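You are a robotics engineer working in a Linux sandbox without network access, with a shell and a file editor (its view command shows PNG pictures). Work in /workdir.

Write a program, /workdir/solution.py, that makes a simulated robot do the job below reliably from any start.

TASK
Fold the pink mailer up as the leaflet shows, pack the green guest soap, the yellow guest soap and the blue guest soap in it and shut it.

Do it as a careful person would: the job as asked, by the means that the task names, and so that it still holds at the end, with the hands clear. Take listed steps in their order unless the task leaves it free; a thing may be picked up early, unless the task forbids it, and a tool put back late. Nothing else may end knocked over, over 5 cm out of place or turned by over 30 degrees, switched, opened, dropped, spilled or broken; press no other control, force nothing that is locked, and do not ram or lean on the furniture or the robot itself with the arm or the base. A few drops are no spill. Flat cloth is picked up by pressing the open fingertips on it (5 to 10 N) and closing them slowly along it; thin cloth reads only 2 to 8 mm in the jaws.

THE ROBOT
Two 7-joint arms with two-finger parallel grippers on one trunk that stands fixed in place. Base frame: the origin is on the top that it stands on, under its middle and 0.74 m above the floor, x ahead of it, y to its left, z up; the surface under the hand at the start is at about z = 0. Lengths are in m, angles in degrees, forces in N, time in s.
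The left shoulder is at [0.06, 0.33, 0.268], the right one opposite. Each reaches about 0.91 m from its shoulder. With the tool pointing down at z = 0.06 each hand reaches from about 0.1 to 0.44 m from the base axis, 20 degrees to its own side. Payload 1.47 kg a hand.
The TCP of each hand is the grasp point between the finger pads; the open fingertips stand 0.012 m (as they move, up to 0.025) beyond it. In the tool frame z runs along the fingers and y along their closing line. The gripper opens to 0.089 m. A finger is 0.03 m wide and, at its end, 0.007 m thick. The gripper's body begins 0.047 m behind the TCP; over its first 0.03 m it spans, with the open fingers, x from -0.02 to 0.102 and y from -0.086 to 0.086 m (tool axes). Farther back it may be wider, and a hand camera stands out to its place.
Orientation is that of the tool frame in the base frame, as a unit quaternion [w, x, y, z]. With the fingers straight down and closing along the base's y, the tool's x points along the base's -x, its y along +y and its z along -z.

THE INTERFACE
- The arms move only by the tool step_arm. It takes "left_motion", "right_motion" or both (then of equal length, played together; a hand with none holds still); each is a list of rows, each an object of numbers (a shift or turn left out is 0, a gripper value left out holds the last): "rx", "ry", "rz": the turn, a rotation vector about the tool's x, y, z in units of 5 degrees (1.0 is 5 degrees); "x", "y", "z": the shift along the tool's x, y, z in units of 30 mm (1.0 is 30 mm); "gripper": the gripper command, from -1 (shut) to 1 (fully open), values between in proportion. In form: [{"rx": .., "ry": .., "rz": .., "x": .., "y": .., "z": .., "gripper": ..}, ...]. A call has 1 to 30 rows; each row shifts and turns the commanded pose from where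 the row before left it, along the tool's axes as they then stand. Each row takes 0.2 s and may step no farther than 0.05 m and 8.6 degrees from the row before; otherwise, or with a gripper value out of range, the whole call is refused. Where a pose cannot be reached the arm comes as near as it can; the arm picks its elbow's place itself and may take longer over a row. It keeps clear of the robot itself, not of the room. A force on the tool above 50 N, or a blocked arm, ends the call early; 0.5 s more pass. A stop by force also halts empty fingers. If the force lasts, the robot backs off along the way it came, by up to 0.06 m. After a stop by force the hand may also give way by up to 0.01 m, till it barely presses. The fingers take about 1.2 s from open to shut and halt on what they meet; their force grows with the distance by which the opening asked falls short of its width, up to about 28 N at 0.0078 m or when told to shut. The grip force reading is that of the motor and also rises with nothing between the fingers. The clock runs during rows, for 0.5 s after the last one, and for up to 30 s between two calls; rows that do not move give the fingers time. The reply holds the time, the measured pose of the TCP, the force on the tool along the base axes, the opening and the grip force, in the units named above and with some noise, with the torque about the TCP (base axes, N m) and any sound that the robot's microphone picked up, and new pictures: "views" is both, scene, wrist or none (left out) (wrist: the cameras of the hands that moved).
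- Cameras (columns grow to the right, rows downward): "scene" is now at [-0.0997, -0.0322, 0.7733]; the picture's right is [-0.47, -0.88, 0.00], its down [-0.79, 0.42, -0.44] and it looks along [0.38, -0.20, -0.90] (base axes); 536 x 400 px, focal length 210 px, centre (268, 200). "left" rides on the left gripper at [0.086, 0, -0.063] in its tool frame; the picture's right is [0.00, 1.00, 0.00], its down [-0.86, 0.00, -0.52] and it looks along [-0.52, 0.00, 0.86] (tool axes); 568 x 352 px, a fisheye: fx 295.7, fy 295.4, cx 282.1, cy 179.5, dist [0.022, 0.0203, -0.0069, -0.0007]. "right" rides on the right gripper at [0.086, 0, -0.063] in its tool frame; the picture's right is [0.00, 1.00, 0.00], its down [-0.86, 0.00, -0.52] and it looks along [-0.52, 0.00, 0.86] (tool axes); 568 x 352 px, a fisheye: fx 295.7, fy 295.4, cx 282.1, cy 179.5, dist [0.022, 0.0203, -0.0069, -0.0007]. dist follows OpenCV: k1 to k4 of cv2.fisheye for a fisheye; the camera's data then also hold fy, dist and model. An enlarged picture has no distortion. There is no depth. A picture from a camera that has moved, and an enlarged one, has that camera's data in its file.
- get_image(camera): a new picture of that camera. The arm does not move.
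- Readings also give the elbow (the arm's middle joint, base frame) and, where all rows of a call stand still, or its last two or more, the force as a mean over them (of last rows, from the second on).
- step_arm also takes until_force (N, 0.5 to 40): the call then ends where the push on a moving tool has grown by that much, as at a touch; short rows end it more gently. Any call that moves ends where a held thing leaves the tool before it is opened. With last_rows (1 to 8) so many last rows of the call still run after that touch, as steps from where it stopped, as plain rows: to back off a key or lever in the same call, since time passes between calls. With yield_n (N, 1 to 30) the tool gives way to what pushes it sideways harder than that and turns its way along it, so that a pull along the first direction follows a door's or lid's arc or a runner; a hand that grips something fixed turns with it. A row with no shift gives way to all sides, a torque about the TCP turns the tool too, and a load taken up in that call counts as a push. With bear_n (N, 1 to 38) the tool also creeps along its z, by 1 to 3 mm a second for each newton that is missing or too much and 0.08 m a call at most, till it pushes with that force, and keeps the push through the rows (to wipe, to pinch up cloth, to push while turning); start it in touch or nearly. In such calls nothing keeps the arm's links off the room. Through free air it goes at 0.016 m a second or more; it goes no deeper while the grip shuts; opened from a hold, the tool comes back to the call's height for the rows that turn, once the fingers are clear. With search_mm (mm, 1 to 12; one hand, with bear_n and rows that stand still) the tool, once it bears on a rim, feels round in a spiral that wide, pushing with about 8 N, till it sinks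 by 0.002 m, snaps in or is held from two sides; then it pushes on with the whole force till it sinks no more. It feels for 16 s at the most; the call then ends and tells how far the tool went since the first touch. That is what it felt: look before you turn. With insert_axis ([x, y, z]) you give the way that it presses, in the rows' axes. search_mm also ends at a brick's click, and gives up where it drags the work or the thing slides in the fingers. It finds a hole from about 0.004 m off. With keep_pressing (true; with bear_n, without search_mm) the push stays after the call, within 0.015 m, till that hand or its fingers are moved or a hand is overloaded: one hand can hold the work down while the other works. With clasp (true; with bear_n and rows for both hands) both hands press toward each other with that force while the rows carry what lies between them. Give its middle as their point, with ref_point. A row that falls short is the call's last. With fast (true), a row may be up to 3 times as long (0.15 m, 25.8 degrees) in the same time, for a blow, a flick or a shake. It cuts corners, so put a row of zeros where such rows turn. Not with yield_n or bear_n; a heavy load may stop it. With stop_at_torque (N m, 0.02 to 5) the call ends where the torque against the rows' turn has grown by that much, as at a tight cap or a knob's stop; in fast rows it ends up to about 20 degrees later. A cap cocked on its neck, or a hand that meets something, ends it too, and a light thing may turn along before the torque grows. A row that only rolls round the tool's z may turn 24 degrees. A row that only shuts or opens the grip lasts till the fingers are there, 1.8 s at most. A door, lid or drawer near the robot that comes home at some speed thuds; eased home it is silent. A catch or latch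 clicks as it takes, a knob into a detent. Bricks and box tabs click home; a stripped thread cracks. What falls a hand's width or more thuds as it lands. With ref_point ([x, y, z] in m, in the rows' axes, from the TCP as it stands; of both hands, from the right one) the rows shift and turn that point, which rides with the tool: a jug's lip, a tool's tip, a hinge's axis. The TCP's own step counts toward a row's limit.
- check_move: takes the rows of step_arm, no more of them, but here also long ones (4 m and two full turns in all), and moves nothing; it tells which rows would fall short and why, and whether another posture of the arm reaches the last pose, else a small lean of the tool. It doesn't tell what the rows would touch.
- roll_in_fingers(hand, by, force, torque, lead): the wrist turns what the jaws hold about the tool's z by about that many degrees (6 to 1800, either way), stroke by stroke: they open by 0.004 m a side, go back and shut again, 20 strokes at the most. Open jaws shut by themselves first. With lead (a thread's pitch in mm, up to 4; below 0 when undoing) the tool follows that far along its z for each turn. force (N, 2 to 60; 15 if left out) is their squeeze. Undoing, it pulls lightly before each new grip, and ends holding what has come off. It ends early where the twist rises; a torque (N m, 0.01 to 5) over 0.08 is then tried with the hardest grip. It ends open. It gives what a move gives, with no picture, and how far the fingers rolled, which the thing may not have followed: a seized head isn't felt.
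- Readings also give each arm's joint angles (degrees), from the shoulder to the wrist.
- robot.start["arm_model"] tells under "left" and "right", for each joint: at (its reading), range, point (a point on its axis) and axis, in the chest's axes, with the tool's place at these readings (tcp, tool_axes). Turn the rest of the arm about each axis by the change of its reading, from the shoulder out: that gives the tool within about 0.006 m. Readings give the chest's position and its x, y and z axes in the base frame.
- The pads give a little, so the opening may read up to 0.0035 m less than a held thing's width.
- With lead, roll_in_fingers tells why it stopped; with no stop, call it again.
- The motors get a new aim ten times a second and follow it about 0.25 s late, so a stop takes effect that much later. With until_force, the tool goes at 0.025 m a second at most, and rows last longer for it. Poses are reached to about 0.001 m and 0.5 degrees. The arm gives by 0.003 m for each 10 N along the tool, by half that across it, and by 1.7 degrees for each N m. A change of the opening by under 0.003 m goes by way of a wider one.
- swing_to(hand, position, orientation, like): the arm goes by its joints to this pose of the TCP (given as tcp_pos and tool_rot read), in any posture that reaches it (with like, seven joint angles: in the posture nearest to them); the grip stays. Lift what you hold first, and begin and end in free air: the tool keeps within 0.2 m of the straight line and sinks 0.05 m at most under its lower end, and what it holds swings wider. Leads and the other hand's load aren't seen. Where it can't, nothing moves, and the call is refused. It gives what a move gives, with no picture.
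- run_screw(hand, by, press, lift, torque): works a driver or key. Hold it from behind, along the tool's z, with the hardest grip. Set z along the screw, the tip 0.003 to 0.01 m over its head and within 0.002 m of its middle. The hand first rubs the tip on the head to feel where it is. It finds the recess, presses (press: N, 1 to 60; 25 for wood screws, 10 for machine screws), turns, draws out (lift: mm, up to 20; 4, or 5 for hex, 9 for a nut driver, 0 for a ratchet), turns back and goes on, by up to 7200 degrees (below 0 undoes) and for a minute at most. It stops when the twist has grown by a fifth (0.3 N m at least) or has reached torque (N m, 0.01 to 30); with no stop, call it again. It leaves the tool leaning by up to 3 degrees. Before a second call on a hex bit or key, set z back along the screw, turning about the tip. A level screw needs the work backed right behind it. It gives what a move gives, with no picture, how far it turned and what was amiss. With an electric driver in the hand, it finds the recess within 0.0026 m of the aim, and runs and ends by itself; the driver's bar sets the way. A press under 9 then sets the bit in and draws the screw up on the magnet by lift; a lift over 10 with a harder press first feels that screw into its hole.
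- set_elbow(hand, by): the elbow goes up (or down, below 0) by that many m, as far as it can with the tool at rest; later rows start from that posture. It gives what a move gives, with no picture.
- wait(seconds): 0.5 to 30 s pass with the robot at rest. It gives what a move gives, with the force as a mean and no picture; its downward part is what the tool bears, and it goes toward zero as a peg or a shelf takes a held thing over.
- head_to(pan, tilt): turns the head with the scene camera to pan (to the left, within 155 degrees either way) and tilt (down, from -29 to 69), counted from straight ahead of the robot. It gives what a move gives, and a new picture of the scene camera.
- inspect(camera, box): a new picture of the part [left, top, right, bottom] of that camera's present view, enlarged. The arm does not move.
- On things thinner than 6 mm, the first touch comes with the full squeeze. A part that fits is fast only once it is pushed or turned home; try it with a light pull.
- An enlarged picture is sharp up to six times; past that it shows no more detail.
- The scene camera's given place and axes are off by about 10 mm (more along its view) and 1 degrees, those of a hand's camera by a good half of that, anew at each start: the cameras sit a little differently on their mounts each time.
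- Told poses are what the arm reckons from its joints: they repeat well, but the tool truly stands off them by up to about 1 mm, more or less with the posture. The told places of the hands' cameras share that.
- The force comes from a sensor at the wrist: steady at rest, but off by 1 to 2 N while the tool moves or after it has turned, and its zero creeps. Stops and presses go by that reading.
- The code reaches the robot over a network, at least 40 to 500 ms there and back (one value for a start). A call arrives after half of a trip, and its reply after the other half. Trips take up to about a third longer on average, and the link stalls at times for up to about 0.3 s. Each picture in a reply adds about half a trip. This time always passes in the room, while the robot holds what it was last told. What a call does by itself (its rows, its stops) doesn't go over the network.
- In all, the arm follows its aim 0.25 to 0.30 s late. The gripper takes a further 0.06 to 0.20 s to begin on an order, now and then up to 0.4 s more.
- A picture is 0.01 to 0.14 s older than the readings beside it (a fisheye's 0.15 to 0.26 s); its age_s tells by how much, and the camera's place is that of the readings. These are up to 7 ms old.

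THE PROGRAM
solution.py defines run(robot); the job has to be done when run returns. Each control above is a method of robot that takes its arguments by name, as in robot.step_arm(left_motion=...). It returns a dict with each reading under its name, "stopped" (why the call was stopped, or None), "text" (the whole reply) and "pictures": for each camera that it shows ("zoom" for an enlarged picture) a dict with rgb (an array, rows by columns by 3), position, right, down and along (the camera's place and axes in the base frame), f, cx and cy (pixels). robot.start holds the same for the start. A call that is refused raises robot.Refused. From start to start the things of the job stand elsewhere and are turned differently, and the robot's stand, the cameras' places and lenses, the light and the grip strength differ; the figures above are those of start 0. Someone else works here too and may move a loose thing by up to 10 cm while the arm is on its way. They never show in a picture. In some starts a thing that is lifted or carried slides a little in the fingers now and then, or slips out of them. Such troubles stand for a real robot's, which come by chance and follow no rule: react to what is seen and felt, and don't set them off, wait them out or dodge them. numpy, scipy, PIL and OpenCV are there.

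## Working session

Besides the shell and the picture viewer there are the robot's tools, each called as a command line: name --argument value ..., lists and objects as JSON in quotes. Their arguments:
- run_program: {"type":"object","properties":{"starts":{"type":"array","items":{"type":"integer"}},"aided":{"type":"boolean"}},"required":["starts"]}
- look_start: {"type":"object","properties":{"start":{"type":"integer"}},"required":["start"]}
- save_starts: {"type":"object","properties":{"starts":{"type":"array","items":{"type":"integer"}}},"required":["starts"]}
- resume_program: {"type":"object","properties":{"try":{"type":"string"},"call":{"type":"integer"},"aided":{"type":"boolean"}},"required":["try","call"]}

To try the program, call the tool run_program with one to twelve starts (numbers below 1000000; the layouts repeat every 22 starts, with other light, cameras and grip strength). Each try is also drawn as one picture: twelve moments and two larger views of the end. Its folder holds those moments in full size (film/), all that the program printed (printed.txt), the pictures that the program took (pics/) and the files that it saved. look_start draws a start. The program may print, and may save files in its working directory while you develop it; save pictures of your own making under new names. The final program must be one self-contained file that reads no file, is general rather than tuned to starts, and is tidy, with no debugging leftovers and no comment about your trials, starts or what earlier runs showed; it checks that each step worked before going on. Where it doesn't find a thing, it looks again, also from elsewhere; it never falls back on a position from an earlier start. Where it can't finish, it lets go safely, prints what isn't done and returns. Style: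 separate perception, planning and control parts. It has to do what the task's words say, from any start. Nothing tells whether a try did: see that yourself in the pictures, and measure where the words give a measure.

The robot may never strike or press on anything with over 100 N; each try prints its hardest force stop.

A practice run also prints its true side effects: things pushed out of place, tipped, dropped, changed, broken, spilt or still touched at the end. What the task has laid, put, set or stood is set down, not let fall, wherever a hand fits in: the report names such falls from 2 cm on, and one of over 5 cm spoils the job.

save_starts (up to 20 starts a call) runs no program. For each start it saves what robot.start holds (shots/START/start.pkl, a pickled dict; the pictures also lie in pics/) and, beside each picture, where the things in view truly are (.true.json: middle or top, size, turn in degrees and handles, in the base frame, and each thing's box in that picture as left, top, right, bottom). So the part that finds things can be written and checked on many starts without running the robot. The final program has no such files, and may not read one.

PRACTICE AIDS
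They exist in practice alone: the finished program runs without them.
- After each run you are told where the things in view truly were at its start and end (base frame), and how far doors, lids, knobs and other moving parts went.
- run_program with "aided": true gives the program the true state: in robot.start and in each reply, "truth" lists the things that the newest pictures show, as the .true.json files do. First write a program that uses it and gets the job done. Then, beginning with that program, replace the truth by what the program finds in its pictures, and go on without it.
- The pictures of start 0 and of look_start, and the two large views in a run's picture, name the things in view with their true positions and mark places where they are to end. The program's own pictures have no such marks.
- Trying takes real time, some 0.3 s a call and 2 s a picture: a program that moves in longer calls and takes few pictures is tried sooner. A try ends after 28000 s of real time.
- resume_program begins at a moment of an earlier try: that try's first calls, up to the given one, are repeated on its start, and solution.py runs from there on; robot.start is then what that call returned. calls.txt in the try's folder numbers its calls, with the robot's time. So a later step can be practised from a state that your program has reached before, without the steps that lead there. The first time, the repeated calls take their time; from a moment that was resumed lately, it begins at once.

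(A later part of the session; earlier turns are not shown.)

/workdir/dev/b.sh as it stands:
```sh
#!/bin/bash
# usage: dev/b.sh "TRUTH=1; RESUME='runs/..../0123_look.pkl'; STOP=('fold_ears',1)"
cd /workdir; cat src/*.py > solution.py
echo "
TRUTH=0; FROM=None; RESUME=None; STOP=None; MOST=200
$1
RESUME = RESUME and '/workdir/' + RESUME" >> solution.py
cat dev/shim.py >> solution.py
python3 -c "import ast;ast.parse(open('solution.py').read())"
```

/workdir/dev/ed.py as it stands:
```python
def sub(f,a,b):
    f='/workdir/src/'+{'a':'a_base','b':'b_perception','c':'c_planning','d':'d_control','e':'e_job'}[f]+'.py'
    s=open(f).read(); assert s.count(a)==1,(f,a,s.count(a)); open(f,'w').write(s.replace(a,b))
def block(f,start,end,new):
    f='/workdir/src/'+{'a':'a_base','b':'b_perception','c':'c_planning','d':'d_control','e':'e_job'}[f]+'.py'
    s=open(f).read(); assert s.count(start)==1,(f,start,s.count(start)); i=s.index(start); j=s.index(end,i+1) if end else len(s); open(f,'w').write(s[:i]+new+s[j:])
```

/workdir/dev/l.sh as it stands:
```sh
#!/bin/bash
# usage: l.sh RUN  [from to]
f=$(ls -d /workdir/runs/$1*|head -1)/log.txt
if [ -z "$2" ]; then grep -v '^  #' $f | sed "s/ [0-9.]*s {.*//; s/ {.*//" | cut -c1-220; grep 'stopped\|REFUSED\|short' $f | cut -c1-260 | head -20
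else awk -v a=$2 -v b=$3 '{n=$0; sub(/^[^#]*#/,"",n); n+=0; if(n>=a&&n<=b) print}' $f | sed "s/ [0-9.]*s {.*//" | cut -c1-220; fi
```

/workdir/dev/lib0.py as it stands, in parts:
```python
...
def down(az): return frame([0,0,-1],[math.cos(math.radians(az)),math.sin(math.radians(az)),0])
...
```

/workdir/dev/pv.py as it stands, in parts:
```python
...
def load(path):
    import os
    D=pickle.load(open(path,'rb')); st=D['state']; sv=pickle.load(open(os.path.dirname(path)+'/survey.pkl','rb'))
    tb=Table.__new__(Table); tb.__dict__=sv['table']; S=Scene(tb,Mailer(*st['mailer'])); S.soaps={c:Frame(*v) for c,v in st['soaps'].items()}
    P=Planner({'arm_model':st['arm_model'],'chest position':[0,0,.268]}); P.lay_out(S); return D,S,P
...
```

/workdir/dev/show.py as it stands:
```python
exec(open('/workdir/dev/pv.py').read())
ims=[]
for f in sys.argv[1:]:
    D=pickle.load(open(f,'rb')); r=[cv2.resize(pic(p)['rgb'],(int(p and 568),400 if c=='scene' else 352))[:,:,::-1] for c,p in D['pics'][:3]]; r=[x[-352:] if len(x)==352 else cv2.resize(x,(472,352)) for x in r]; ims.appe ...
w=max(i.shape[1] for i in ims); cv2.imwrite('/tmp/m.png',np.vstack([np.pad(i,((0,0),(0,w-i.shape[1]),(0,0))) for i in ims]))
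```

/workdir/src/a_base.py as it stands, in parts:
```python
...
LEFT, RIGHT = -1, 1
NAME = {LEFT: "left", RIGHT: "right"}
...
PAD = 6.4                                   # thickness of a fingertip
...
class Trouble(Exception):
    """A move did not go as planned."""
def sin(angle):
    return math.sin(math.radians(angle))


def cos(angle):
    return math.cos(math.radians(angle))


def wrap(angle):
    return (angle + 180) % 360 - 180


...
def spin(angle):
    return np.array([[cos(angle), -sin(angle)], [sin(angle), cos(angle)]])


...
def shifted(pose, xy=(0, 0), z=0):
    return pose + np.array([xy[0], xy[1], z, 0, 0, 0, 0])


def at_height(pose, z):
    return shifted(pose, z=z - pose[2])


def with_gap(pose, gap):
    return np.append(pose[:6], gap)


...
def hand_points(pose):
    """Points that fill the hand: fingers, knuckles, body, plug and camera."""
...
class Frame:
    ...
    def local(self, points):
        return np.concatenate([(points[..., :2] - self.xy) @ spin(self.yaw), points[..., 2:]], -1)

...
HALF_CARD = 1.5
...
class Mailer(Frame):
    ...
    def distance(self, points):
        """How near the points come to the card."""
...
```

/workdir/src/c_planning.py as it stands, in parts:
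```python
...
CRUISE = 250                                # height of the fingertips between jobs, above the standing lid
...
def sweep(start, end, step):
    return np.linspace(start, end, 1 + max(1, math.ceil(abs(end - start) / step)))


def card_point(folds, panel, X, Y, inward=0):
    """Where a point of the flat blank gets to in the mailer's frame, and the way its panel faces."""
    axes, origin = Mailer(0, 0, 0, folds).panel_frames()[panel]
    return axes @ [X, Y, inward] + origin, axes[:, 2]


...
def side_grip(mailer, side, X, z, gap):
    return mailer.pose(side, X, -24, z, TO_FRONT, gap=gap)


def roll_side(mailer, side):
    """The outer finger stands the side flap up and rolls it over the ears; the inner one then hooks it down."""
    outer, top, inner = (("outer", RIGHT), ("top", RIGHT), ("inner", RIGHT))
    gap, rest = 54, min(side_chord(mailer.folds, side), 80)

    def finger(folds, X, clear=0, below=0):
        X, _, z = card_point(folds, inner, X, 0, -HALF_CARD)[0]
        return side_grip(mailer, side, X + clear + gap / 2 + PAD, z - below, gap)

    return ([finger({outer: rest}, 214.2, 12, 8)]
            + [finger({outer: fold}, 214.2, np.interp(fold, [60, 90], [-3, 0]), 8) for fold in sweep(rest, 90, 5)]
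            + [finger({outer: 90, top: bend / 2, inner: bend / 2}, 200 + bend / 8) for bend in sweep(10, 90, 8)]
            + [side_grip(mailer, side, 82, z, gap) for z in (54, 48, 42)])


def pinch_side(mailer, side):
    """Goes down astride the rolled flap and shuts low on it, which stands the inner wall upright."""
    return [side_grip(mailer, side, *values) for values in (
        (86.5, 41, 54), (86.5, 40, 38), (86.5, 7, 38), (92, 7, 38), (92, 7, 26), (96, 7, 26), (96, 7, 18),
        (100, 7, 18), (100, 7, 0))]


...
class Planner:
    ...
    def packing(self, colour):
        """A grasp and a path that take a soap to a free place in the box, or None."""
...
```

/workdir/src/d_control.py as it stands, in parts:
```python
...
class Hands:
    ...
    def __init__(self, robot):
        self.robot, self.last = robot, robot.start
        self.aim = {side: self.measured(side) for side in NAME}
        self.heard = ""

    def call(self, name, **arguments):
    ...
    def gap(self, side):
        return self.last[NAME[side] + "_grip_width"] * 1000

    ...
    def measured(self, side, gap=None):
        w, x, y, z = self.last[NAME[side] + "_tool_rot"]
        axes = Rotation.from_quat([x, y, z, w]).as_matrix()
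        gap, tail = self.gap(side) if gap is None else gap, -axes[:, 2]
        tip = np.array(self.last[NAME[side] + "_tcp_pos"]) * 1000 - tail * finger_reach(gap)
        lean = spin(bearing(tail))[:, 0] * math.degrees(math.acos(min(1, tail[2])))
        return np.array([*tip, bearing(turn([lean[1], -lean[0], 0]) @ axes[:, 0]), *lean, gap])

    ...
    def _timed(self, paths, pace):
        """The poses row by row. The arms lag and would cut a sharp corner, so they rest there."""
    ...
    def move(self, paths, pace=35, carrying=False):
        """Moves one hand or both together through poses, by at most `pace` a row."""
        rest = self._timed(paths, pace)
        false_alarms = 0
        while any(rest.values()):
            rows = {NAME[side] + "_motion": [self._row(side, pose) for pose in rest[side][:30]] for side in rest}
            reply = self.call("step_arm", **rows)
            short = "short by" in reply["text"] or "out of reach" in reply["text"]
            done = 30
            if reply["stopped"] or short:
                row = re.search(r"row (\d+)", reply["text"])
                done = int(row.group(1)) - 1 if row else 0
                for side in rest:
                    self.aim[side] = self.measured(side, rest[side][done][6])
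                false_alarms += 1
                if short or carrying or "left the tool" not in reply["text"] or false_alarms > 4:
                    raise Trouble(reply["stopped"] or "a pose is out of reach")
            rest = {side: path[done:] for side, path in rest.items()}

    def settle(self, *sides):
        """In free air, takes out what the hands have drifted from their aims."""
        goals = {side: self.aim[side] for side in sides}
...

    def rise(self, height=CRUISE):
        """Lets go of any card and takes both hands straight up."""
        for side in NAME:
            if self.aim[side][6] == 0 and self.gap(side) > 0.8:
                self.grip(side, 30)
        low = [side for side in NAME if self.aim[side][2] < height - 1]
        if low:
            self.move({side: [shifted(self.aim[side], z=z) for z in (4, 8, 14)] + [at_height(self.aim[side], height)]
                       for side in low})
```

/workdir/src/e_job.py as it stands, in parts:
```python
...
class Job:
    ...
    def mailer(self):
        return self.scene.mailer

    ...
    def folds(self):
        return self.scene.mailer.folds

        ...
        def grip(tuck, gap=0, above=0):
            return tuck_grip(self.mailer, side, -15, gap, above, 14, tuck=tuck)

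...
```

resume_program --try "071_start16" --call 475 --aided true

```text
start 16: the program ran to its end; ended at 1192 s after 58 calls; force stops 1, the hardest at 55 N; side effects: mailer leaflet is still touched; mailer was dropped, not set down; order marigold was dropped, not set down; order mint was dropped, not set down; picture: runs/075_start16/film.png
truly, at the start (base frame, m): pink mailer middle [0.143, -0.045, 0.002], turned -88.0 degrees; green guest soap middle [0.342, 0.171, 0.01], turned -135.0 degrees; pink mailer inside top [0.147, -0.045, 0.003], turned -88.0 degrees; yellow guest soap middle [0.182, 0.256, 0.01], turned 6.0 degrees; blue guest soap middle [0.217, -0.326, 0.01], turned 120.0 degrees; mailer leaflet middle [0.503, -0.093, 0.133], turned -92.0 degrees; coffee soap bar middle [0.378, 0.33, 0.029], turned -92.0 degrees; pink mailer right lid wing middle [0.303, -0.15, 0.002], turned to 0.0 degrees (shut 90.0, open 0.0); pink mailer left lid wing middle [0.294, 0.072, 0.002], turned to 0.0 degrees (shut 90.0, open 0.0); pink mailer right back ear middle [0.225, -0.164, 0.002], turned to 0.0 degrees (shut 90.0, open 0.0); pink mailer tuck flap middle [0.371, -0.036, 0.002], turned to -0.0 degrees (shut 90.0, open 0.0); pink mailer lid middle [0.298, -0.039, 0.002], turned to -0.0 degrees (shut 90.0, open 0.0); pink mailer back wall middle [0.222, -0.042, 0.002], turned to -0.0 degrees (shut 90.0, open 0.0); pink mailer left back ear middle [0.215, 0.08, 0.002], turned to 0.0 degrees (shut 90.0, open 0.0); pink mailer right outer wall middle [0.149, -0.175, 0.002], turned to -0.0 degrees (shut 90.0, open 0.0); pink mailer right wall top middle [0.15, -0.205, 0.002], turned to 0.0 degrees (shut 90.0, open 0.0)
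truly, at the end (base frame, m): pink mailer middle [0.294, -0.146, 0.005], turned -109.0 degrees; green guest soap middle [0.272, 0.356, 0.01], turned 13.0 degrees; pink mailer inside top [0.298, -0.147, 0.007], turned -109.0 degrees; yellow guest soap middle [0.277, 0.455, 0.01], turned -162.0 degrees; blue guest soap middle [0.229, -0.391, 0.01], turned 160.0 degrees; pink mailer left lid wing middle [0.388, -0.058, 0.105], turned to -15.6 degrees (shut 90.0, open 0.0); mailer leaflet middle [0.554, -0.108, 0.133], turned -90.0 degrees; pink mailer tuck flap middle [0.349, -0.158, 0.181], turned to 1.2 degrees (shut 90.0, open 0.0); pink mailer left wall top middle [0.328, -0.049, 0.055], turned to 86.5 degrees (shut 90.0, open 0.0); pink mailer left outer wall middle [0.328, -0.047, 0.028], turned to 89.5 degrees (shut 90.0, open 0.0); pink mailer left inner wall middle [0.326, -0.054, 0.029], turned to 92.8 degrees (shut 90.0, open 0.0); pink mailer right lid wing middle [0.312, -0.265, 0.113], turned to -1.2 degrees (shut 90.0, open 0.0); pink mailer lid middle [0.348, -0.16, 0.108], turned to 2.1 degrees (shut 90.0, open 0.0); pink mailer back wall middle [0.345, -0.162, 0.032], turned to 87.0 degrees (shut 90.0, open 0.0); coffee soap bar middle [0.378, 0.33, 0.029], turned -92.0 degrees; pink mailer right back ear middle [0.292, -0.246, 0.035], turned to 100.0 degrees (shut 90.0, open 0.0)
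truly, parts that move: pink mailer right lid wing turns from 90 (shut) to 0 (open) degrees: 0 at the start, -1.3 to 0 on the way, -1.2 at the end; pink mailer left lid wing turns from 90 (shut) to 0 (open) degrees: 0 at the start, -20.8 to 0 on the way, -15.6 at the end; pink mailer right back ear turns from 90 (shut) to 0 (open) degrees: 0 at the start, 0 to 102 on the way, 100 at the end; pink mailer tuck flap turns from 90 (shut) to 0 (open) degrees: -0 at the start, -0 to 1.4 on the way, 1.2 at the end; pink mailer lid turns from 90 (shut) to 0 (open) degrees: -0 at the start, -0 to 7.4 on the way, 2.1 at the end; pink mailer back wall turns from 90 (shut) to 0 (open) degrees: -0 at the start, -0 to 89 on the way, 87 at the end; pink mailer left back ear turns from 90 (shut) to 0 (open) degrees: 0 at the start, 0 to 0 on the way, 0 at the end; pink mailer right outer wall turns from 90 (shut) to 0 (open) degrees: -0 at the start, -64.7 to 90.8 on the way, -30.6 at the end
lock side: stopped in row 12 (right hand): the force on the tool passed its limit at 55 N (the readings are from after the stop); the commanded pose is now the measured one
carry: the mailer is no longer where it was
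Not done, nor anything after it: row 1 steps farther than a row can; nothing moved.
```

```bash
cd /workdir && dev/l.sh 075
```

```text
LOOK #478 (255,53,-89.9) F=89 B=86 L=10 lFE=90 lBE=90 lO=89 lT=88 lI=90 rFE=96 rBE=96
TRUE      (255,54,-90.0) F=89 B=87 L=7 lFE=90 lBE=90 lO=89 lT=88 lI=92 rFE=96 rBE=96
ACT #478 lift_side [1]
LOOK #501 (256,52,-89.8) F=89 B=86 L=10 lFE=90 lBE=90 lO=89 lT=88 lI=90 rFE=96 rBE=96 rO=44
TRUE      (255,53,-90.0) F=89 B=86 L=7 lFE=89 lBE=90 lO=89 lT=87 lI=92 rFE=96 rBE=96 rO=44
ACT #501 lock_side [1]
TROUBLE stopped in row 12 (right hand): the force on the tool passed its limit at 55 N (the readings are from after the stop); the commanded pose is now the measured one [('lock_side', 1653), ('move', 1287)]
LOOK #523 (505,-52,-97.9) F=72 B=86 L=10 lFE=90 lBE=90 lO=89 lT=88 lI=90 rFE=90 rBE=96 rO=15 rT=-4 rI=-3
TRUE      (385,-120,-104.6) F=89 B=87 L=4 lFE=89 lBE=90 lO=89 lT=88 lI=93 rFE=100 rBE=100 rO=-64 rT=-16
ACT #523 carry [[255.0, 55.0]]
TROUBLE the mailer is no longer where it was [('carry', 1558), ('f', 1850), ('confirm', 671)]
  #514 step_ t1156 l[-100.4,-23.9,17.5] F[0,0,-1] g9.6 r[84.4,-21.1,43.1] F[1,1,1] g43.2 stopped in row 12 (right hand): the force on the tool passed its limit at 55 N (the readings are from after the stop); the commanded pose is now the measured one
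TROUBLE stopped in row 12 (right hand): the force on the tool passed its limit at 55 N (the readings are from after the stop); the commanded pose is now the measured one [('lock_side', 1653), ('move', 1287)]
  #531 step_ t1188 l[-113.9,-17.4,113.4] F[3,-3,1] g50.4 r[213.9,-171.7,330.2] F[0,2,0] g30.0 heard: thud | stopped in row 8 (left hand): the held thing left the tool; the commanded pose is now the measured one
  #532 REFUSED step_arm row 1 steps farther than a row can; nothing moved
```

```bash
cd /workdir && dev/l.sh 075 508 533; ls runs/075*/film
```

```text
  #508 step_ t1130 l[-100.0,-24.3,17.6] F[1,0,0] g9.6 r[40.1,106.2,250.2] F[0,2,0] g0.0 
  #509 step_ t1131 l[-100.0,-24.3,17.7] F[1,0,-1] g9.6 r[39.2,105.8,186.4] F[0,1,0] g0.0 
  #510 step_ t1138 l[-100.0,-24.4,17.6] F[1,0,0] g9.6 r[70.2,-89.5,225.0] F[1,1,0] g0.0 
  #511 step_ t1144 l[-100.1,-24.4,17.6] F[1,0,0] g9.6 r[230.1,-24.2,129.7] F[0,1,0] g53.7 
  #512 step_ t1152 l[-100.0,-24.0,17.4] F[0,1,0] g9.6 r[82.3,-24.2,48.1] F[1,1,0] g54.3 
  #513 step_ t1153 l[-100.2,-24.1,17.5] F[-1,0,0] g9.6 r[81.3,-23.6,45.5] F[1,0,6] g54.3 
  #514 step_ t1156 l[-100.4,-23.9,17.5] F[0,0,-1] g9.6 r[84.4,-21.1,43.1] F[1,1,1] g43.2 stopped in row 12 (right hand): the force on the tool passed its limit at 55 N (the readings are from after the stop); the commande
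  #515 step_ t1157 l[-100.4,-23.9,17.5] F[0,0,-1] g30.3 r[83.9,-21.3,42.4] F[1,2,1] g40.5 
  #516 step_ t1161 l[-99.5,-24.2,248.8] F[0,0,-1] g30.3 r[86.2,-19.1,249.8] F[1,1,0] g40.5 
  #517 step_ t1163 l[-101.8,-23.8,247.8] F[-6,0,-2] g31.5 r[88.6,-18.8,249.1] F[8,2,1] g3.3 
  #518 swing t1166 l[-99.4,-23.4,249.2] F[1,0,-1] g30.3 r[292.3,48.4,330.8] F[0,1,1] g3.3 
  #519 step_ t1168 l[-99.4,-23.4,249.5] F[1,0,-1] g0.0 r[292.1,48.4,330.6] F[0,1,1] g3.3 
  #520 swing t1171 l[-187.7,50.3,330.4] F[-2,1,2] g0.0 r[292.1,48.4,330.6] F[0,1,0] g3.3 
LOOK #523 (505,-52,-97.9) F=72 B=86 L=10 lFE=90 lBE=90 lO=89 lT=88 lI=90 rFE=90 rBE=96 rO=15 rT=-4 rI=-3
ACT #523 carry [[255.0, 55.0]]
  #524 step_ t1176 l[-261.5,-238.2,330.6] F[-2,0,1] g36.0 r[213.9,-172.2,330.6] F[0,1,1] g3.3 
  #525 swing t1180 l[-99.4,-24.0,250.2] F[1,0,-1] g36.0 r[213.9,-172.3,330.6] F[0,1,1] g3.3 
  #526 step_ t1182 l[-94.2,-26.3,85.9] F[3,-16,22] g39.9 r[213.9,-171.7,330.3] F[0,1,1] g3.3 
  #527 step_ t1183 l[-90.0,-29.8,73.1] F[14,-19,18] g42.3 r[213.9,-171.6,330.4] F[0,1,1] g3.3 
  #528 step_ t1184 l[-93.3,-31.3,72.9] F[21,-29,16] g42.3 r[213.9,-171.7,330.4] F[0,1,0] g3.3 
  #530 step_ t1186 l[-94.0,-31.7,73.0] F[19,-30,17] g42.3 r[214.0,-171.8,330.2] F[0,2,0] g30.0 
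  #531 step_ t1188 l[-113.9,-17.4,113.4] F[3,-3,1] g50.4 r[213.9,-171.7,330.2] F[0,2,0] g30.0 heard: thud | stopped in row 8 (left hand): the held thing left the tool; the commanded pose is now the measured one
  #532 REFUSED step_arm row 1 steps farther than a row can; nothing moved
00_1059s.png
01_1059s.png
02_1117s.png
03_1117s.png
04_1117s.png
05_1180s.png
06_1180s.png
07_1192s.png
08_1192s.png
09_1192s.png
10_1192s.png
11_1192s.png
```

View /workdir/runs/075_start16/film.png

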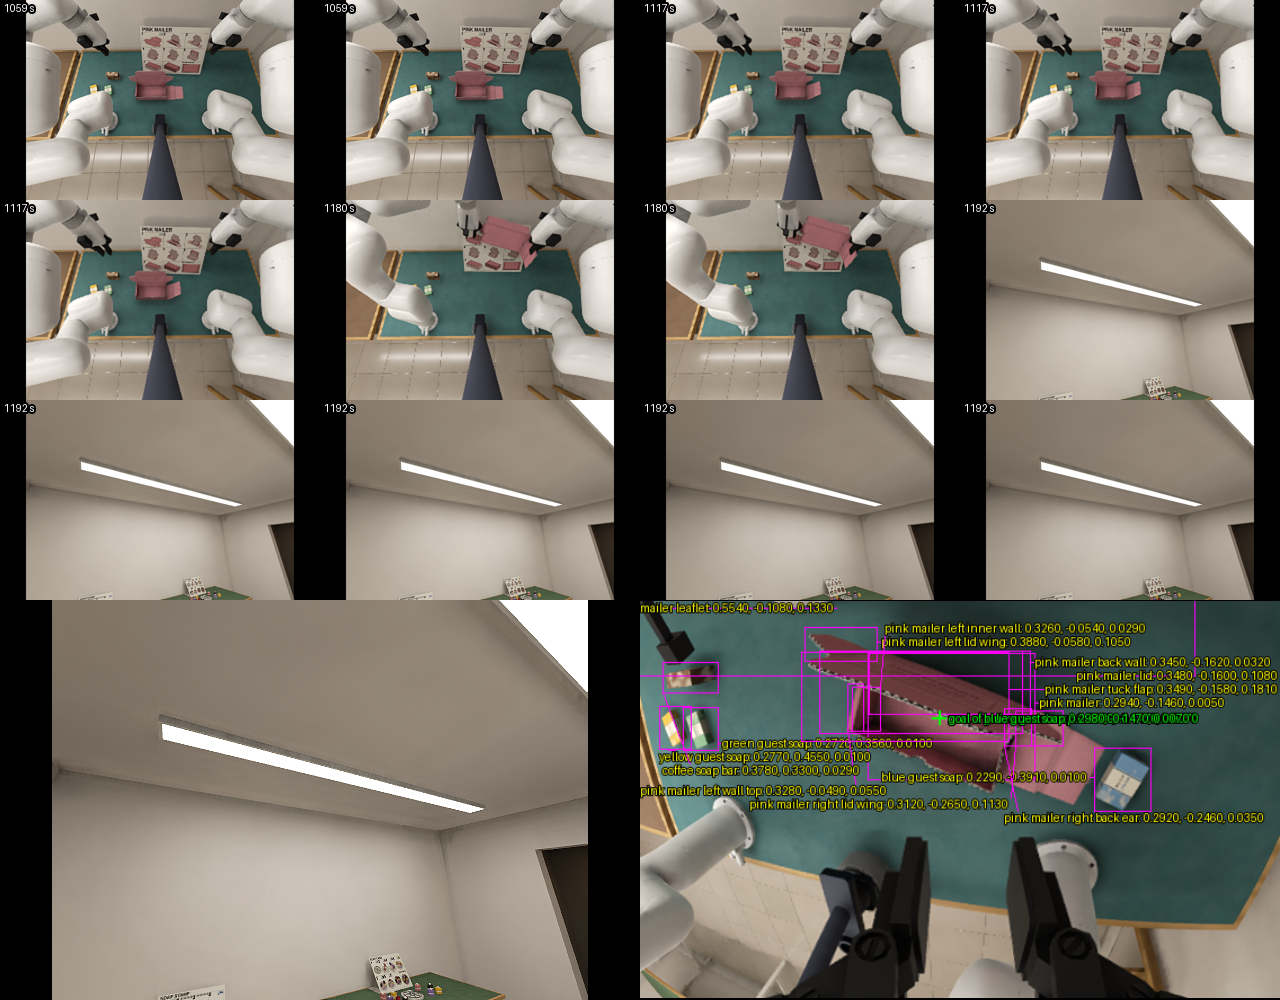

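```bash
cd /workdir && python3 - <<'E'
import sys; sys.path.insert(0,'dev')
from ed import *
block('c','def roll_side(','def pinch_side','''def roll_side(mailer, side):
    """Shut fingers roll the side flap over the ears and open on top of it; the inner one then hooks it down.

    An open finger gives way to a push on its back, so the fingers stay shut for as long as they push sideways.
    """
    outer, top, inner = (("outer", RIGHT), ("top", RIGHT), ("inner", RIGHT))
    rest = {(name, RIGHT): mailer.folds[name, side] for name in ("outer", "top", "inner")}
    bent = min(max(rest[top] + rest[inner], 0), 70)

    def finger(fold, bend, clear=0):
        X, _, z = card_point({outer: fold, top: bend / 2, inner: bend / 2}, inner, 214.2, 0, -HALF_CARD)[0]
        slope = max(90, fold + bend)
        return side_grip(mailer, side, X + clear + PAD - 10 * cos(slope), z - 10 * sin(slope), 0)

    return ([finger(rest[outer], bent, 20)] + [finger(fold, bent) for fold in sweep(rest[outer], 90, 5)]
            + [finger(90, bend) for bend in sweep(bent, 88, 8)]
            + [side_grip(mailer, side, 63.5 + 18.5 * gap / 54, 62, gap) for gap in sweep(0, 54, 4.5)]
            + [side_grip(mailer, side, 82, z, 54) for z in (62, 62, 62, 58, 54, 48, 42)])


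''')
sub('d','''                for side in rest:
                    self.aim[side] = self.measured(side, rest[side][done][6])
                false_alarms += 1
                if short or carrying or "left the tool" not in reply["text"] or false_alarms > 4:
                    raise Trouble(reply["stopped"] or "a pose is out of reach")
            rest = {side: path[done:] for side, path in rest.items()}
''','''                for side in rest:
                    self.aim[side] = self.measured(side, rest[side][done][6])
                false_alarms += 1
                if short or carrying or "left the tool" not in reply["text"] or false_alarms > 6:
                    raise Trouble(reply["stopped"] or "a pose is out of reach")
                rest = self._timed({side: path[done:] for side, path in rest.items()}, pace + 1)
            else:
                rest = {side: path[30:] for side, path in rest.items()}
''')
sub('d','''            done = 30
''','')
sub('d','''        rest = self._timed(paths, pace)
        false_alarms = 0
''','''        rest, false_alarms, self.busy = self._timed(paths, pace), 0, list(paths)
''')
sub('d','''        self.heard = ""
''','''        self.heard, self.busy = "", []
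''')
block('d','    def rise(self',None,'''    def rise(self, height=CRUISE):
        """Lets go of any card and takes the hands straight up: first what moved last, then what held the work."""
        for sides in (self.busy, NAME):
            low = [side for side in sides if self.aim[side][2] < height - 1]
            for side in low:
                if self.aim[side][6] < 25 and self.gap(side) > 0.8:
                    self.grip(side, max(30, self.gap(side) + 15))
            if low:
                self.move({side: [shifted(self.aim[side], z=z) for z in (4, 8, 14)] + [at_height(self.aim[side], height)]
                           for side in low})
''')
E
dev/b.sh "RESUME='runs/075_start16/0501_look.pkl'; MOST=14"
```

```text
(no output)
```

resume_program --try "075_start16" --call 501 --aided true

```text
start 16: the program ran to its end; ended at 1374 s after 120 calls; force stops 5, the hardest at 53 N; side effects: none; picture: runs/076_start16/film.png
truly, at the start (base frame, m): pink mailer middle [0.143, -0.045, 0.002], turned -88.0 degrees; green guest soap middle [0.342, 0.171, 0.01], turned -135.0 degrees; pink mailer inside top [0.147, -0.045, 0.003], turned -88.0 degrees; yellow guest soap middle [0.182, 0.256, 0.01], turned 6.0 degrees; blue guest soap middle [0.217, -0.326, 0.01], turned 120.0 degrees; mailer leaflet middle [0.503, -0.093, 0.133], turned -92.0 degrees; coffee soap bar middle [0.378, 0.33, 0.029], turned -92.0 degrees; pink mailer right lid wing middle [0.303, -0.15, 0.002], turned to 0.0 degrees (shut 90.0, open 0.0); pink mailer left lid wing middle [0.294, 0.072, 0.002], turned to 0.0 degrees (shut 90.0, open 0.0); pink mailer right back ear middle [0.225, -0.164, 0.002], turned to 0.0 degrees (shut 90.0, open 0.0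); pink mailer tuck flap middle [0.371, -0.036, 0.002], turned to -0.0 degrees (shut 90.0, open 0.0); pink mailer lid middle [0.298, -0.039, 0.002], turned to -0.0 degrees (shut 90.0, open 0.0); pink mailer back wall middle [0.222, -0.042, 0.002], turned to -0.0 degrees (shut 90.0, open 0.0); pink mailer left back ear middle [0.215, 0.08, 0.002], turned to 0.0 degrees (shut 90.0, open 0.0); pink mailer right outer wall middle [0.149, -0.175, 0.002], turned to -0.0 degrees (shut 90.0, open 0.0); pink mailer right wall top middle [0.15, -0.205, 0.002], turned to 0.0 degrees (shut 90.0, open 0.0)
truly, at the end (base frame, m): green guest soap middle [0.284, 0.39, 0.01], turned -24.0 degrees; yellow guest soap middle [0.277, 0.455, 0.01], turned -162.0 degrees; blue guest soap middle [0.263, 0.109, 0.01], turned 1.0 degrees; pink mailer tuck flap middle [0.244, 0.267, 0.177], turned to 1.2 degrees (shut 90.0, open 0.0); pink mailer lid middle [0.243, 0.268, 0.104], turned to 0.6 degrees (shut 90.0, open 0.0); pink mailer left lid wing middle [0.288, 0.369, 0.105], turned to 0.0 degrees (shut 90.0, open 0.0); pink mailer right lid wing middle [0.197, 0.167, 0.105], turned to 4.0 degrees (shut 90.0, open 0.0); pink mailer back wall middle [0.241, 0.268, 0.028], turned to 88.4 degrees (shut 90.0, open 0.0); pink mailer left wall top middle [0.234, 0.381, 0.055], turned to 86.0 degrees (shut 90.0, open 0.0); pink mailer right wall top middle [0.153, 0.198, 0.055], turned to 84.7 degrees (shut 90.0, open 0.0); coffee soap bar middle [0.378, 0.33, 0.029], turned -92.0 degrees; pink mailer left outer wall middle [0.236, 0.384, 0.028], turned to 89.5 degrees (shut 90.0, open 0.0); pink mailer right outer wall middle [0.152, 0.195, 0.028], turned to 89.5 degrees (shut 90.0, open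 0.0); pink mailer front wall middle [0.146, 0.311, 0.028], turned to 88.1 degrees (shut 90.0, open 0.0); mailer leaflet middle [0.554, -0.108, 0.133], turned -90.0 degrees
truly, parts that move: pink mailer right lid wing turns from 90 (shut) to 0 (open) degrees: 0 at the start, -0.1 to 4.2 on the way, 4 at the end; pink mailer left lid wing turns from 90 (shut) to 0 (open) degrees: 0 at the start, 0 to 0 on the way, 0 at the end; pink mailer right back ear turns from 90 (shut) to 0 (open) degrees: 0 at the start, 0 to 100.1 on the way, 89.9 at the end; pink mailer tuck flap turns from 90 (shut) to 0 (open) degrees: -0 at the start, -0 to 1.4 on the way, 1.2 at the end; pink mailer lid turns from 90 (shut) to 0 (open) degrees: -0 at the start, -0.1 to 7.4 on the way, 0.6 at the end; pink mailer back wall turns from 90 (shut) to 0 (open) degrees: -0 at the start, -0 to 89 on the way, 88.4 at the end; pink mailer left back ear turns from 90 (shut) to 0 (open) degrees: 0 at the start, 0 to 0 on the way, 0 at the end; pink mailer right outer wall turns from 90 (shut) to 0 (open) degrees: -0 at the start, -0 to 90.8 on the way, 89.5 at the end
carry: the mailer is no longer where it was
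carry: the mailer is no longer where it was
carry: stopped in row 5 (right hand): the force on the tool passed its limit at 50 N (the readings are from after the stop); the commanded pose is now the measured one
carry: stopped in row 5 (right hand): the force on the tool passed its limit at 50 N (the readings are from after the stop); the commanded pose is now the measured one
carry: stopped in row 5 (right hand): the force on the tool passed its limit at 52 N (the readings are from after the stop); the commanded pose is now the measured one
carry: stopped in row 5 (right hand): the force on the tool passed its limit at 53 N (the readings are from after the stop); the commanded pose is now the measured one
carry: stopped in row 5 (right hand): the force on the tool passed its limit at 50 N (the readings are from after the stop); the commanded pose is now the measured one
Not done, nor anything after it: bringing the mailer to where it can be folded.
```

```bash
cd /workdir && dev/l.sh 076
```

```text
LOOK #504 (256,52,-89.8) F=89 B=86 L=10 lFE=90 lBE=90 lO=89 lT=88 lI=90 rFE=96 rBE=96 rO=44
TRUE      (255,53,-90.0) F=89 B=86 L=7 lFE=90 lBE=90 lO=89 lT=87 lI=92 rFE=96 rBE=96 rO=44
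ACT #504 lock_side [1]
LOOK #532 (256,53,-89.6) F=91 B=81 L=11 lFE=90 lBE=90 lO=89 lT=87 lI=90 rFE=90 rBE=91 rO=89 rT=88 rI=90
TRUE      (255,53,-89.9) F=91 B=88 lFE=90 lBE=90 lO=90 lT=86 lI=93 rFE=90 rBE=91 rO=89 rT=85 rI=90
ACT #532 pack_next [1]
LOOK #554 (486,-36,-98.3) F=81 B=81 L=11 lFE=90 lBE=90 lO=89 lT=87 lI=90 rFE=90 rBE=91 rO=89 rT=88 rI=90
TRUE      (194,289,-114.0) F=81 B=88 lFE=90 lBE=90 lO=90 lT=86 lI=93 rFE=90 rBE=91 rW=4 rO=89 rT=85 rI=94
ACT #554 carry [[255.0, -55.0]]
TROUBLE the mailer is no longer where it was [('carry', 1564), ('f', 1856), ('confirm', 671)]
LOOK #565 (532,-30,-110.7) F=65 B=86 L=11 lFE=90 lBE=90 lO=89 lT=87 lI=90 rFE=90 rBE=91 rO=88 rT=88 rI=90
TRUE      (194,289,-114.0) F=65 B=88 lFE=90 lBE=90 lO=90 lT=86 lI=93 rFE=90 rBE=91 rW=4 rO=88 rT=85 rI=94
ACT #565 carry [[255.0, -55.0]]
TROUBLE the mailer is no longer where it was [('carry', 1564), ('f', 1856), ('confirm', 671)]
LOOK #575 (556,-40,-103.3) F=58 B=88 L=12 lFE=90 lBE=90 lO=88 lT=87 lI=90 rFE=90 rBE=91 rO=90 rT=88 rI=90
TRUE      (194,289,-114.0) F=58 B=88 lFE=90 lBE=90 lO=90 lT=86 lI=93 rFE=90 rBE=91 rW=4 rO=90 rT=85 rI=94
ACT #575 carry [[255.0, -55.0]]
TROUBLE stopped in row 5 (right hand): the force on the tool passed its limit at 50 N (the readings are from after the stop); the commanded pose is now the measured one [('carry', 1563), ('go', 1306), ('move', 1290)]
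LOOK #584 (563,-41,-101.8) F=48 B=89 L=12 lFE=90 lBE=90 lO=88 lT=87 lI=90 rFE=90 rBE=91 rO=91 rT=88 rI=90
TRUE      (194,289,-114.0) F=48 B=88 lFE=90 lBE=90 lO=90 lT=86 lI=93 rFE=90 rBE=91 rW=4 rO=91 rT=85 rI=94
ACT #584 carry [[255.0, -55.0]]
TROUBLE stopped in row 5 (right hand): the force on the tool passed its limit at 50 N (the readings are from after the stop); the commanded pose is now the measured one [('carry', 1563), ('go', 1306), ('move', 1290)]
LOOK #593 (573,-44,-102.2) F=38 B=91 L=13 lFE=90 lBE=90 lO=89 lT=87 lI=90 rFE=90 rBE=91 rO=91 rT=88 rI=90
TRUE      (194,289,-114.0) F=38 B=88 lFE=90 lBE=90 lO=90 lT=86 lI=93 rFE=90 rBE=91 rW=4 rO=91 rT=85 rI=94
ACT #593 carry [[255.0, -55.0]]
TROUBLE stopped in row 5 (right hand): the force on the tool passed its limit at 52 N (the readings are from after the stop); the commanded pose is now the measured one [('carry', 1563), ('go', 1306), ('move', 1290)]
LOOK #602 (576,-46,-100.8) F=32 B=92 L=13 lFE=90 lBE=90 lO=88 lT=87 lI=90 rFE=90 rBE=91 rO=92 rT=88 rI=90
TRUE      (194,289,-114.0) F=32 B=88 lFE=90 lBE=90 lO=90 lT=86 lI=93 rFE=90 rBE=91 rW=4 rO=92 rT=85 rI=94
ACT #602 carry [[255.0, -55.0]]
TROUBLE stopped in row 5 (right hand): the force on the tool passed its limit at 53 N (the readings are from after the stop); the commanded pose is now the measured one [('carry', 1563), ('go', 1306), ('move', 1290)]
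LOOK #611 (577,-45,-101.8) F=33 B=92 L=13 lFE=91 lBE=90 lO=88 lT=87 lI=90 rFE=90 rBE=91 rO=92 rT=88 rI=90
TRUE      (194,289,-114.0) F=33 B=88 lFE=91 lBE=90 lO=90 lT=86 lI=93 rFE=90 rBE=91 rW=4 rO=92 rT=85 rI=94
ACT #611 carry [[255.0, -55.0]]
TROUBLE stopped in row 5 (right hand): the force on the tool passed its limit at 50 N (the readings are from after the stop); the commanded pose is now the measured one [('carry', 1563), ('go', 1306), ('move', 1290)]
LOOK #620 (580,-45,-102.1) F=30 B=92 L=14 lFE=91 lBE=90 lO=89 lT=87 lI=90 rFE=90 rBE=91 rO=92 rT=88 rI=90
TRUE      (194,289,-114.0) F=30 B=88 lFE=91 lBE=90 lO=90 lT=86 lI=93 rFE=90 rBE=91 rW=4 rO=92 rT=85 rI=94
  #517 step_ t1160 l[-100.0,-24.2,17.7] F[1,0,-1] g9.6 r[87.1,-24.3,30.4] F[0,1,1] g36.9 stopped in row 10 (right hand): the held thing left the tool; the commanded pose is now the measured one
  #578 step_ t1292 l[-215.3,-308.6,329.9] F[-1,0,2] g0.0 r[88.4,-27.2,113.5] F[2,-1,2] g37.2 stopped in row 5 (right hand): the force on the tool passed its limit at 50 N (the readings are from after the stop); the commanded pose is now the measured one
TROUBLE stopped in row 5 (right hand): the force on the tool passed its limit at 50 N (the readings are from after the stop); the commanded pose is now the measured one [('carry', 1563), ('go', 1306), ('move', 1290)]
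  #587 step_ t1309 l[-222.4,-310.6,329.9] F[-2,0,2] g0.0 r[98.6,-24.6,144.1] F[1,0,2] g36.0 stopped in row 5 (right hand): the force on the tool passed its limit at 50 N (the readings are from after the stop); the commanded pose is now the measured one
TROUBLE stopped in row 5 (right hand): the force on the tool passed its limit at 50 N (the readings are from after the stop); the commanded pose is now the measured one [('carry', 1563), ('go', 1306), ('move', 1290)]
  #596 step_ t1327 l[-220.6,-322.4,329.9] F[-2,0,2] g0.0 r[89.2,-28.1,144.6] F[2,-2,4] g37.2 stopped in row 5 (right hand): the force on the tool passed its limit at 52 N (the readings are from after the stop); the commanded pose is now the measured one
TROUBLE stopped in row 5 (right hand): the force on the tool passed its limit at 52 N (the readings are from after the stop); the commanded pose is now the measured one [('carry', 1563), ('go', 1306), ('move', 1290)]
  #605 step_ t1344 l[-229.7,-320.2,329.9] F[-2,0,1] g0.0 r[89.7,-27.3,155.0] F[2,-1,2] g37.5 stopped in row 5 (right hand): the force on the tool passed its limit at 53 N (the readings are from after the stop); the commanded pose is now the measured one
TROUBLE stopped in row 5 (right hand): the force on the tool passed its limit at 53 N (the readings are from after the stop); the commanded pose is now the measured one [('carry', 1563), ('go', 1306), ('move', 1290)]
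  #614 step_ t1361 l[-222.9,-324.8,329.9] F[-1,0,1] g0.0 r[88.5,-27.4,153.6] F[2,-2,2] g37.2 stopped in row 5 (right hand): the force on the tool passed its limit at 50 N (the readings are from after the stop); the commanded pose is now the measured one
TROUBLE stopped in row 5 (right hand): the force on the tool passed its limit at 50 N (the readings are from after the stop); the commanded pose is now the measured one [('carry', 1563), ('go', 1306), ('move', 1290)]
```

```bash
cd /workdir && dev/l.sh 076 513 554 | cut -c1-150
```

```text
  #513 step_ t1139 l[-99.7,-24.1,17.7] F[1,0,0] g9.6 r[70.6,-89.9,225.3] F[0,1,0] g0.0 
  #514 step_ t1146 l[-99.7,-24.1,17.7] F[0,0,-1] g9.6 r[211.3,-24.6,130.2] F[0,1,0] g0.0 
  #515 step_ t1153 l[-99.7,-24.0,17.6] F[1,0,-1] g9.6 r[64.6,-23.5,70.0] F[0,1,2] g0.0 
  #516 step_ t1158 l[-99.6,-24.1,17.6] F[1,0,-1] g9.6 r[81.1,-24.7,42.6] F[0,2,1] g54.3 
  #517 step_ t1160 l[-100.0,-24.2,17.7] F[1,0,-1] g9.6 r[87.1,-24.3,30.4] F[0,1,1] g36.9 stopped in row 10 (right hand): the held thing left the tool;
  #518 step_ t1167 l[-100.5,-24.4,17.6] F[0,0,0] g9.6 r[100.2,-23.7,7.4] F[0,2,3] g9.3 
  #519 wait t1169 l[-100.4,-24.3,17.6] F[0,0,0] g9.6 r[100.2,-23.6,7.4] F[0,2,3] g9.3 
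  #520 step_ t1170 l[-100.4,-24.3,17.6] F[0,0,0] g9.6 r[100.3,-23.7,7.2] F[1,1,0] g25.2 
  #521 step_ t1171 l[-100.5,-24.4,17.6] F[1,0,-1] g9.6 r[99.0,-23.6,70.4] F[1,2,0] g25.2 
  #522 step_ t1173 l[-100.4,-24.3,17.6] F[1,0,0] g9.6 r[99.1,-23.8,69.5] F[1,2,0] g0.0 
  #523 step_ t1178 l[-100.4,-24.3,17.6] F[1,0,-1] g9.6 r[97.9,-23.6,62.0] F[1,1,0] g0.0 heard: click
  #524 step_ t1180 l[-100.4,-24.3,17.6] F[1,0,-1] g9.6 r[98.0,-23.9,249.7] F[1,1,0] g0.0 
  #525 step_ t1182 l[-100.4,-24.4,17.6] F[1,0,-1] g30.3 r[97.7,-23.8,249.8] F[0,2,0] g0.0 
  #526 step_ t1185 l[-99.3,-24.1,249.9] F[1,0,-1] g30.3 r[97.7,-23.8,249.9] F[0,2,0] g0.0 
  #527 swing t1188 l[-99.2,-24.0,249.8] F[0,0,0] g30.3 r[292.7,48.4,330.3] F[0,2,0] g0.0 
  #528 step_ t1190 l[-99.2,-24.0,250.0] F[0,0,0] g0.0 r[292.5,48.5,330.2] F[0,1,0] g0.0 
  #529 swing t1194 l[-187.4,50.1,329.8] F[-2,1,1] g0.0 r[292.5,48.5,330.2] F[0,1,0] g0.0 
LOOK #532 (256,53,-89.6) F=91 B=81 L=11 lFE=90 lBE=90 lO=89 lT=87 lI=90 rFE=90 rBE=91 rO=89 rT=88 rI=90
ACT #532 pack_next [1]
  #533 step_ t1199 l[-186.6,50.7,330.0] F[-2,0,2] g0.0 r[292.7,46.8,330.0] F[0,2,1] g66.3 
  #534 swing t1200 l[-186.5,50.7,329.9] F[-2,0,1] g0.0 r[447.4,-22.6,249.9] F[1,2,0] g66.3 
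  #535 step_ t1202 l[-186.6,50.6,330.0] F[-2,0,1] g0.0 r[447.1,-23.2,70.7] F[0,2,0] g66.3 
  #537 step_ t1205 l[-186.6,50.6,330.0] F[-2,0,2] g0.0 r[446.4,-20.5,9.5] F[0,2,0] g66.3 
  #538 step_ t1206 l[-186.6,50.6,330.0] F[-1,0,1] g0.0 r[447.0,-19.5,10.7] F[0,2,0] g45.6 
  #539 wait t1208 l[-186.6,50.6,330.0] F[-1,0,1] g0.0 r[447.0,-19.5,10.7] F[0,1,0] g45.6 
  #540 step_ t1215 l[-186.6,50.6,330.0] F[-2,0,1] g0.0 r[313.9,91.2,38.5] F[1,2,0] g45.6 
  #541 step_ t1222 l[-186.6,50.6,330.0] F[-2,0,2] g0.0 r[79.9,-27.7,75.5] F[1,2,2] g45.6 
  #542 step_ t1226 l[-186.6,50.7,330.0] F[-2,1,2] g0.0 r[-54.9,-5.7,74.8] F[1,1,1] g45.6 
  #543 step_ t1227 l[-186.6,50.6,330.0] F[-2,1,2] g0.0 r[-56.1,-7.0,75.0] F[1,1,0] g45.6 
  #544 step_ t1229 l[-186.6,50.6,330.0] F[-2,1,2] g0.0 r[-56.0,-4.5,21.3] F[1,2,-1] g45.6 
  #545 step_ t1232 l[-186.6,50.6,330.0] F[-2,1,2] g0.0 r[-56.0,-3.9,13.4] F[1,2,-1] g45.6 
  #546 step_ t1234 l[-186.6,50.6,330.0] F[-2,1,2] g0.0 r[-56.3,-4.1,12.2] F[1,2,0] g50.4 
  #547 wait t1235 l[-186.6,50.7,330.0] F[-2,1,2] g0.0 r[-56.3,-4.1,12.2] F[1,2,0] g50.4 
  #548 step_ t1238 l[-186.6,50.6,330.0] F[-2,0,2] g0.0 r[-56.8,-5.4,74.6] F[1,2,0] g50.4 
  #549 step_ t1241 l[-186.6,50.6,329.9] F[-2,1,2] g0.0 r[-57.0,-5.3,250.6] F[1,2,0] g50.4 
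  #550 step_ t1243 l[-186.6,50.6,330.0] F[-2,1,2] g0.0 r[-57.0,-5.2,251.0] F[1,2,0] g0.0 
  #551 swing t1246 l[-186.5,50.6,329.9] F[-2,0,1] g0.0 r[293.1,47.3,329.3] F[0,2,1] g0.0 
LOOK #554 (486,-36,-98.3) F=81 B=81 L=11 lFE=90 lBE=90 lO=89 lT=87 lI=90 rFE=90 rBE=91 rO=89 rT=88 rI=90
ACT #554 carry [[255.0, -55.0]]
```

```bash
cd /workdir && sed -n 1,60p dev/pv.py | cut -c1-220; cat dev/lk.py | cut -c1-250
```

```text
import pickle,time,glob,sys
for f in sorted(glob.glob('/workdir/src/[abc]*.py')): exec(compile(open(f).read(),f,'exec'))
np.set_printoptions(suppress=True,linewidth=200,precision=2)
def draw(v,rgb,M,k=2,reach=3):
    im=cv2.resize(rgb[:,:,::-1],None,fx=k,fy=k,interpolation=cv2.INTER_CUBIC); F=M.panel_frames()
    for n in PANELS: cv2.polylines(im,[np.int32(((v.pixels(PANELS[n][3]@F[n][0][:,:2].T+F[n][1])+.5)*k-.5)*16)],True,(255,255,0),1,cv2.LINE_AA,4)
    c=Contour(v,M,reach)
    for p,m in zip(c.found,c.misses(F)): cv2.circle(im,tuple(np.int32((p+.5)*k-.5).tolist()),2,(0,255,0) if abs(m)<1 else (0,0,255),-1)
    return im
def survey(n):
    D=pickle.load(open(f'/workdir/runs/063_start{n}/survey.pkl','rb')); T={t['name']:t for d in D for t in d[3]}
    V=[View(c,p) for t,c,p,_ in D]
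    for v,d in zip(V,D): v.rgb=d[2]['rgb']; v.tag=d[0]
    E,M=calibrate([v for v in V if v.camera!='scene' or v.tag=='zoom'],Mailer(*np.array(T['pink mailer']['centre'][:2])*1000+5,T['pink mailer']['yaw']))
    for v in V: v.correct(E[v.camera])
    return V,M,T
def load(path):
    import os
    D=pickle.load(open(path,'rb')); st=D['state']; sv=pickle.load(open(os.path.dirname(path)+'/survey.pkl','rb'))
    tb=Table.__new__(Table); tb.__dict__=sv['table']; S=Scene(tb,Mailer(*st['mailer'])); S.soaps={c:Frame(*v) for c,v in st['soaps'].items()}
    P=Planner({'arm_model':st['arm_model'],'chest position':[0,0,.268]}); P.lay_out(S); return D,S,P
def load_sc(n,p=''):
    d,m,so=pickle.load(open(f'/tmp/sc{p}{n}.pkl','rb')); tb=Table.__new__(Table); tb.__dict__=d; S=Scene(tb,Mailer(*m)); S.soaps={c:Frame(*v) for c,v in so.items()}
    P=Planner(pickle.load(open(f'/workdir/shots/{n}/start.pkl','rb'))); P.lay_out(S); return S,P
def pic(p): p=dict(p); p['rgb']=cv2.imdecode(np.frombuffer(p['png'],np.uint8),1); return p
BOX={**{k:90 for k in PANELS if k!='bottom'},'lid':8,'tuck':0,('wing',1):0,('wing',-1):0}
def plan_map(S,extra=(),paths=()):
    tb=S.table; im=np.zeros(tb.SHAPE+(3,),np.uint8); im[tb.inset>0]=(60,110,60); im[tb.to_thing<0]=(200,200,200)
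    im=cv2.resize(im,None,fx=2,fy=2,interpolation=0); px=lambda p:np.int32((np.asarray(p)[...,:2]-tb.CORNER)/2)[...,::-1].copy()
    for p,r in zip(POSTS,(51,66,66)): cv2.circle(im,tuple(px(p).tolist()),r//2,(30,30,30),-1)
    for i,M in enumerate([S.mailer,*extra]):
        for n,(a,o) in M.panel_frames().items(): cv2.polylines(im,[px(PANELS[n][3]@a[:,:2].T+o)],True,(180,120,255) if i==0 else (255,255-40*i%255,0),1)
    for c,f in S.soaps.items(): cv2.fillPoly(im,[px(f.placed(np.array([(35,22.),(35,-22),(-35,-22),(-35,22)])))],{'g':(0,255,0),'y':(0,255,255),'b':(255,100,0)}[c[0]])
    for p in paths: cv2.polylines(im,[px(p)],False,(0,0,255),2)
    return im[::-1,::-1][:,100:900]
def why(P,side,path):
    arm=P.arms[side]; ends=[at_height(pose,max(CRUISE,pose[2])) for pose in (path[0],path[-1])]; poses=sampled([ends[0],*path,ends[1]],60,25)
    for sw in (20,0,40,60,-20):
        j=arm.posture(poses[0],sw); w=(1e9,)
        for i,p in enumerate(poses):
            if j is None: w=(-1e9,i,p.round()); break
            j=arm.follow(j,p); l=P.leeway(side,j)
            if l<w[0]: w=(round(l) if j is not None else l,i,len(poses),p.round().tolist(),j is not None and j.round().tolist(),j is not None and arm.forward(j)[2][3].round().tolist())
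        print('     sw',sw,w)
def key_name(k): return 'pink mailer ' + ({'front': 'front wall', 'back': 'back wall', 'lid': 'lid', 'tuck': 'tuck flap', 'bottom': 'x'}[k] if isinstance(k, str) else NAME[k[1]] + ' ' + {'outer': 'outer wall', 'top': 'wa
_s=open('/workdir/dev/shim.py').read(); exec(_s[_s.index('def ab(k)'):_s.index('class Dbg')])
def replay(path,before=None):
    import os
    D=pickle.load(open(path,'rb')); st=D['state']; sv=pickle.load(open(os.path.dirname(path)+'/survey.pkl','rb'))
    tb=Table.__new__(Table); tb.__dict__=sv['table']; S=Scene(tb,before or Mailer(*D['before'][0])); S.soaps={c:Frame(*v) for c,v in D['before'][1].items()}
    pics=list(D['pics'])
    def call(name,camera,**k): c,p=pics.pop(0); return {'pictures':{'zoom' if name=='inspect' else c:pic(p)}}
    E=Eyes(call); E.errors=st['errors']; E.scene=S; E.overview=E._view('scene',pic(sv['pics'][0][1]))
    V=[E._view(c,pic(p)) for c,p in D['pics']]
    for v,(c,p) in zip(V,D['pics']): v.rgb=pic(p)['rgb']
    return D,E,V
def panel(V,M,h=330):
    out=[]
    for v in V[:3]:
        im=draw(v,v.rgb,M); px=(v.pixels(np.vstack(outlines(M.panel_frames())))*2); c=(px.min(0)+px.max(0))/2; w=max(np.ptp(px,axis=0)*[1,1.6])/2+30
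exec(open('/workdir/dev/pv.py').read())
ims=[]
for f in sys.argv[1:]:
    D,E,V=replay(f); t=time.time(); T=D['truth']; S=E.scene
    if D['kind']=='look':
        ex=Mailer(*D['args'][0]); E.look(ex); M=S.mailer; print(f[5:8],f[-13:-9],D['act'][:10],fmt(M),'%.1fs'%(time.time()-t),end=' | ')
        if T:
            TM=truth_mailer(T,M); print(TM.local(M.xy).round(1),round(wrap(M.yaw-TM.yaw),1),' '.join('%s%+.0f'%(ab(k),M.folds[k]-TM.folds[k]) for k in PANELS if abs(M.folds[k]-TM.folds[k])>1.5),' '.join('%s%.0f/%.0f'%(c[0],np.linalg.norm(S.soaps[c].x
        print(); ims.append(panel(V,M))
    elif D['kind']=='confirm':
        sc,fo=place_mailer(V,S.mailer); print(f[5:8],D['act'],round(fo.off(S.mailer)),round(overlap(V,S.mailer)/sc,3),round(sc),end='; ')
    else:
        c=D['args'][1]; tr=truth_soaps(T).get(c)
        try: r=E.confirm_soap(*D['args']); print(c,tr and (tr.local(r.xy).round(1),round(wrap(2*(r.yaw-tr.yaw))/2,1)))
        except Trouble as e: print(e)
if ims: cv2.imwrite('/tmp/m.png',np.vstack(ims[-5:]))
```

```bash
cd /workdir && python3 - <<'E'
exec(open('dev/pv.py').read())
D,S,P=load('runs/076_start16/0532_look.pkl')
g,path=P.packing('blue')
M=S.mailer
for p in path[-12:]:
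    print(M.local(p[:3]).round(),wrap(p[3]-M.yaw).round(),(spin(-M.yaw)@p[4:6]).round(), M.distance(hand_points(with_gap(p,45))).min().round(1))
E
python3 dev/show.py runs/076_start16/0554_look.pkl runs/076_start16/0536_confirm_soap.pkl
```

```text
[255.  71.  38.] -143.0 [-12.  -9.] 46.8
[236.  62.  38.] -139.0 [-11. -10.] 28.1
[219.  51.  38.] -135.0 [-11. -11.] 15.3
[201.  39.  38.] -131.0 [-10. -11.] 4.2
[187.  25.  38.] -112.0 [ -6. -14.] 12.7
[158.  25.  38.] -108.0 [ -5. -14.] 12.1
[143.   9.  74.] -104.0 [ -4. -15.] 15.9
[129.  -8.  74.] -100.0 [ -3. -15.] 13.7
[110. -28.  74.] -90.0 [  0. -15.] 16.7
[-56. -28.  74.] -90.0 [  0. -15.] 17.0
[-56.  -6.  74.] -90.0 [  0. -15.] 18.2
[-56.  -4.  13.] -90.0 [  0. -15.] 1.5
```

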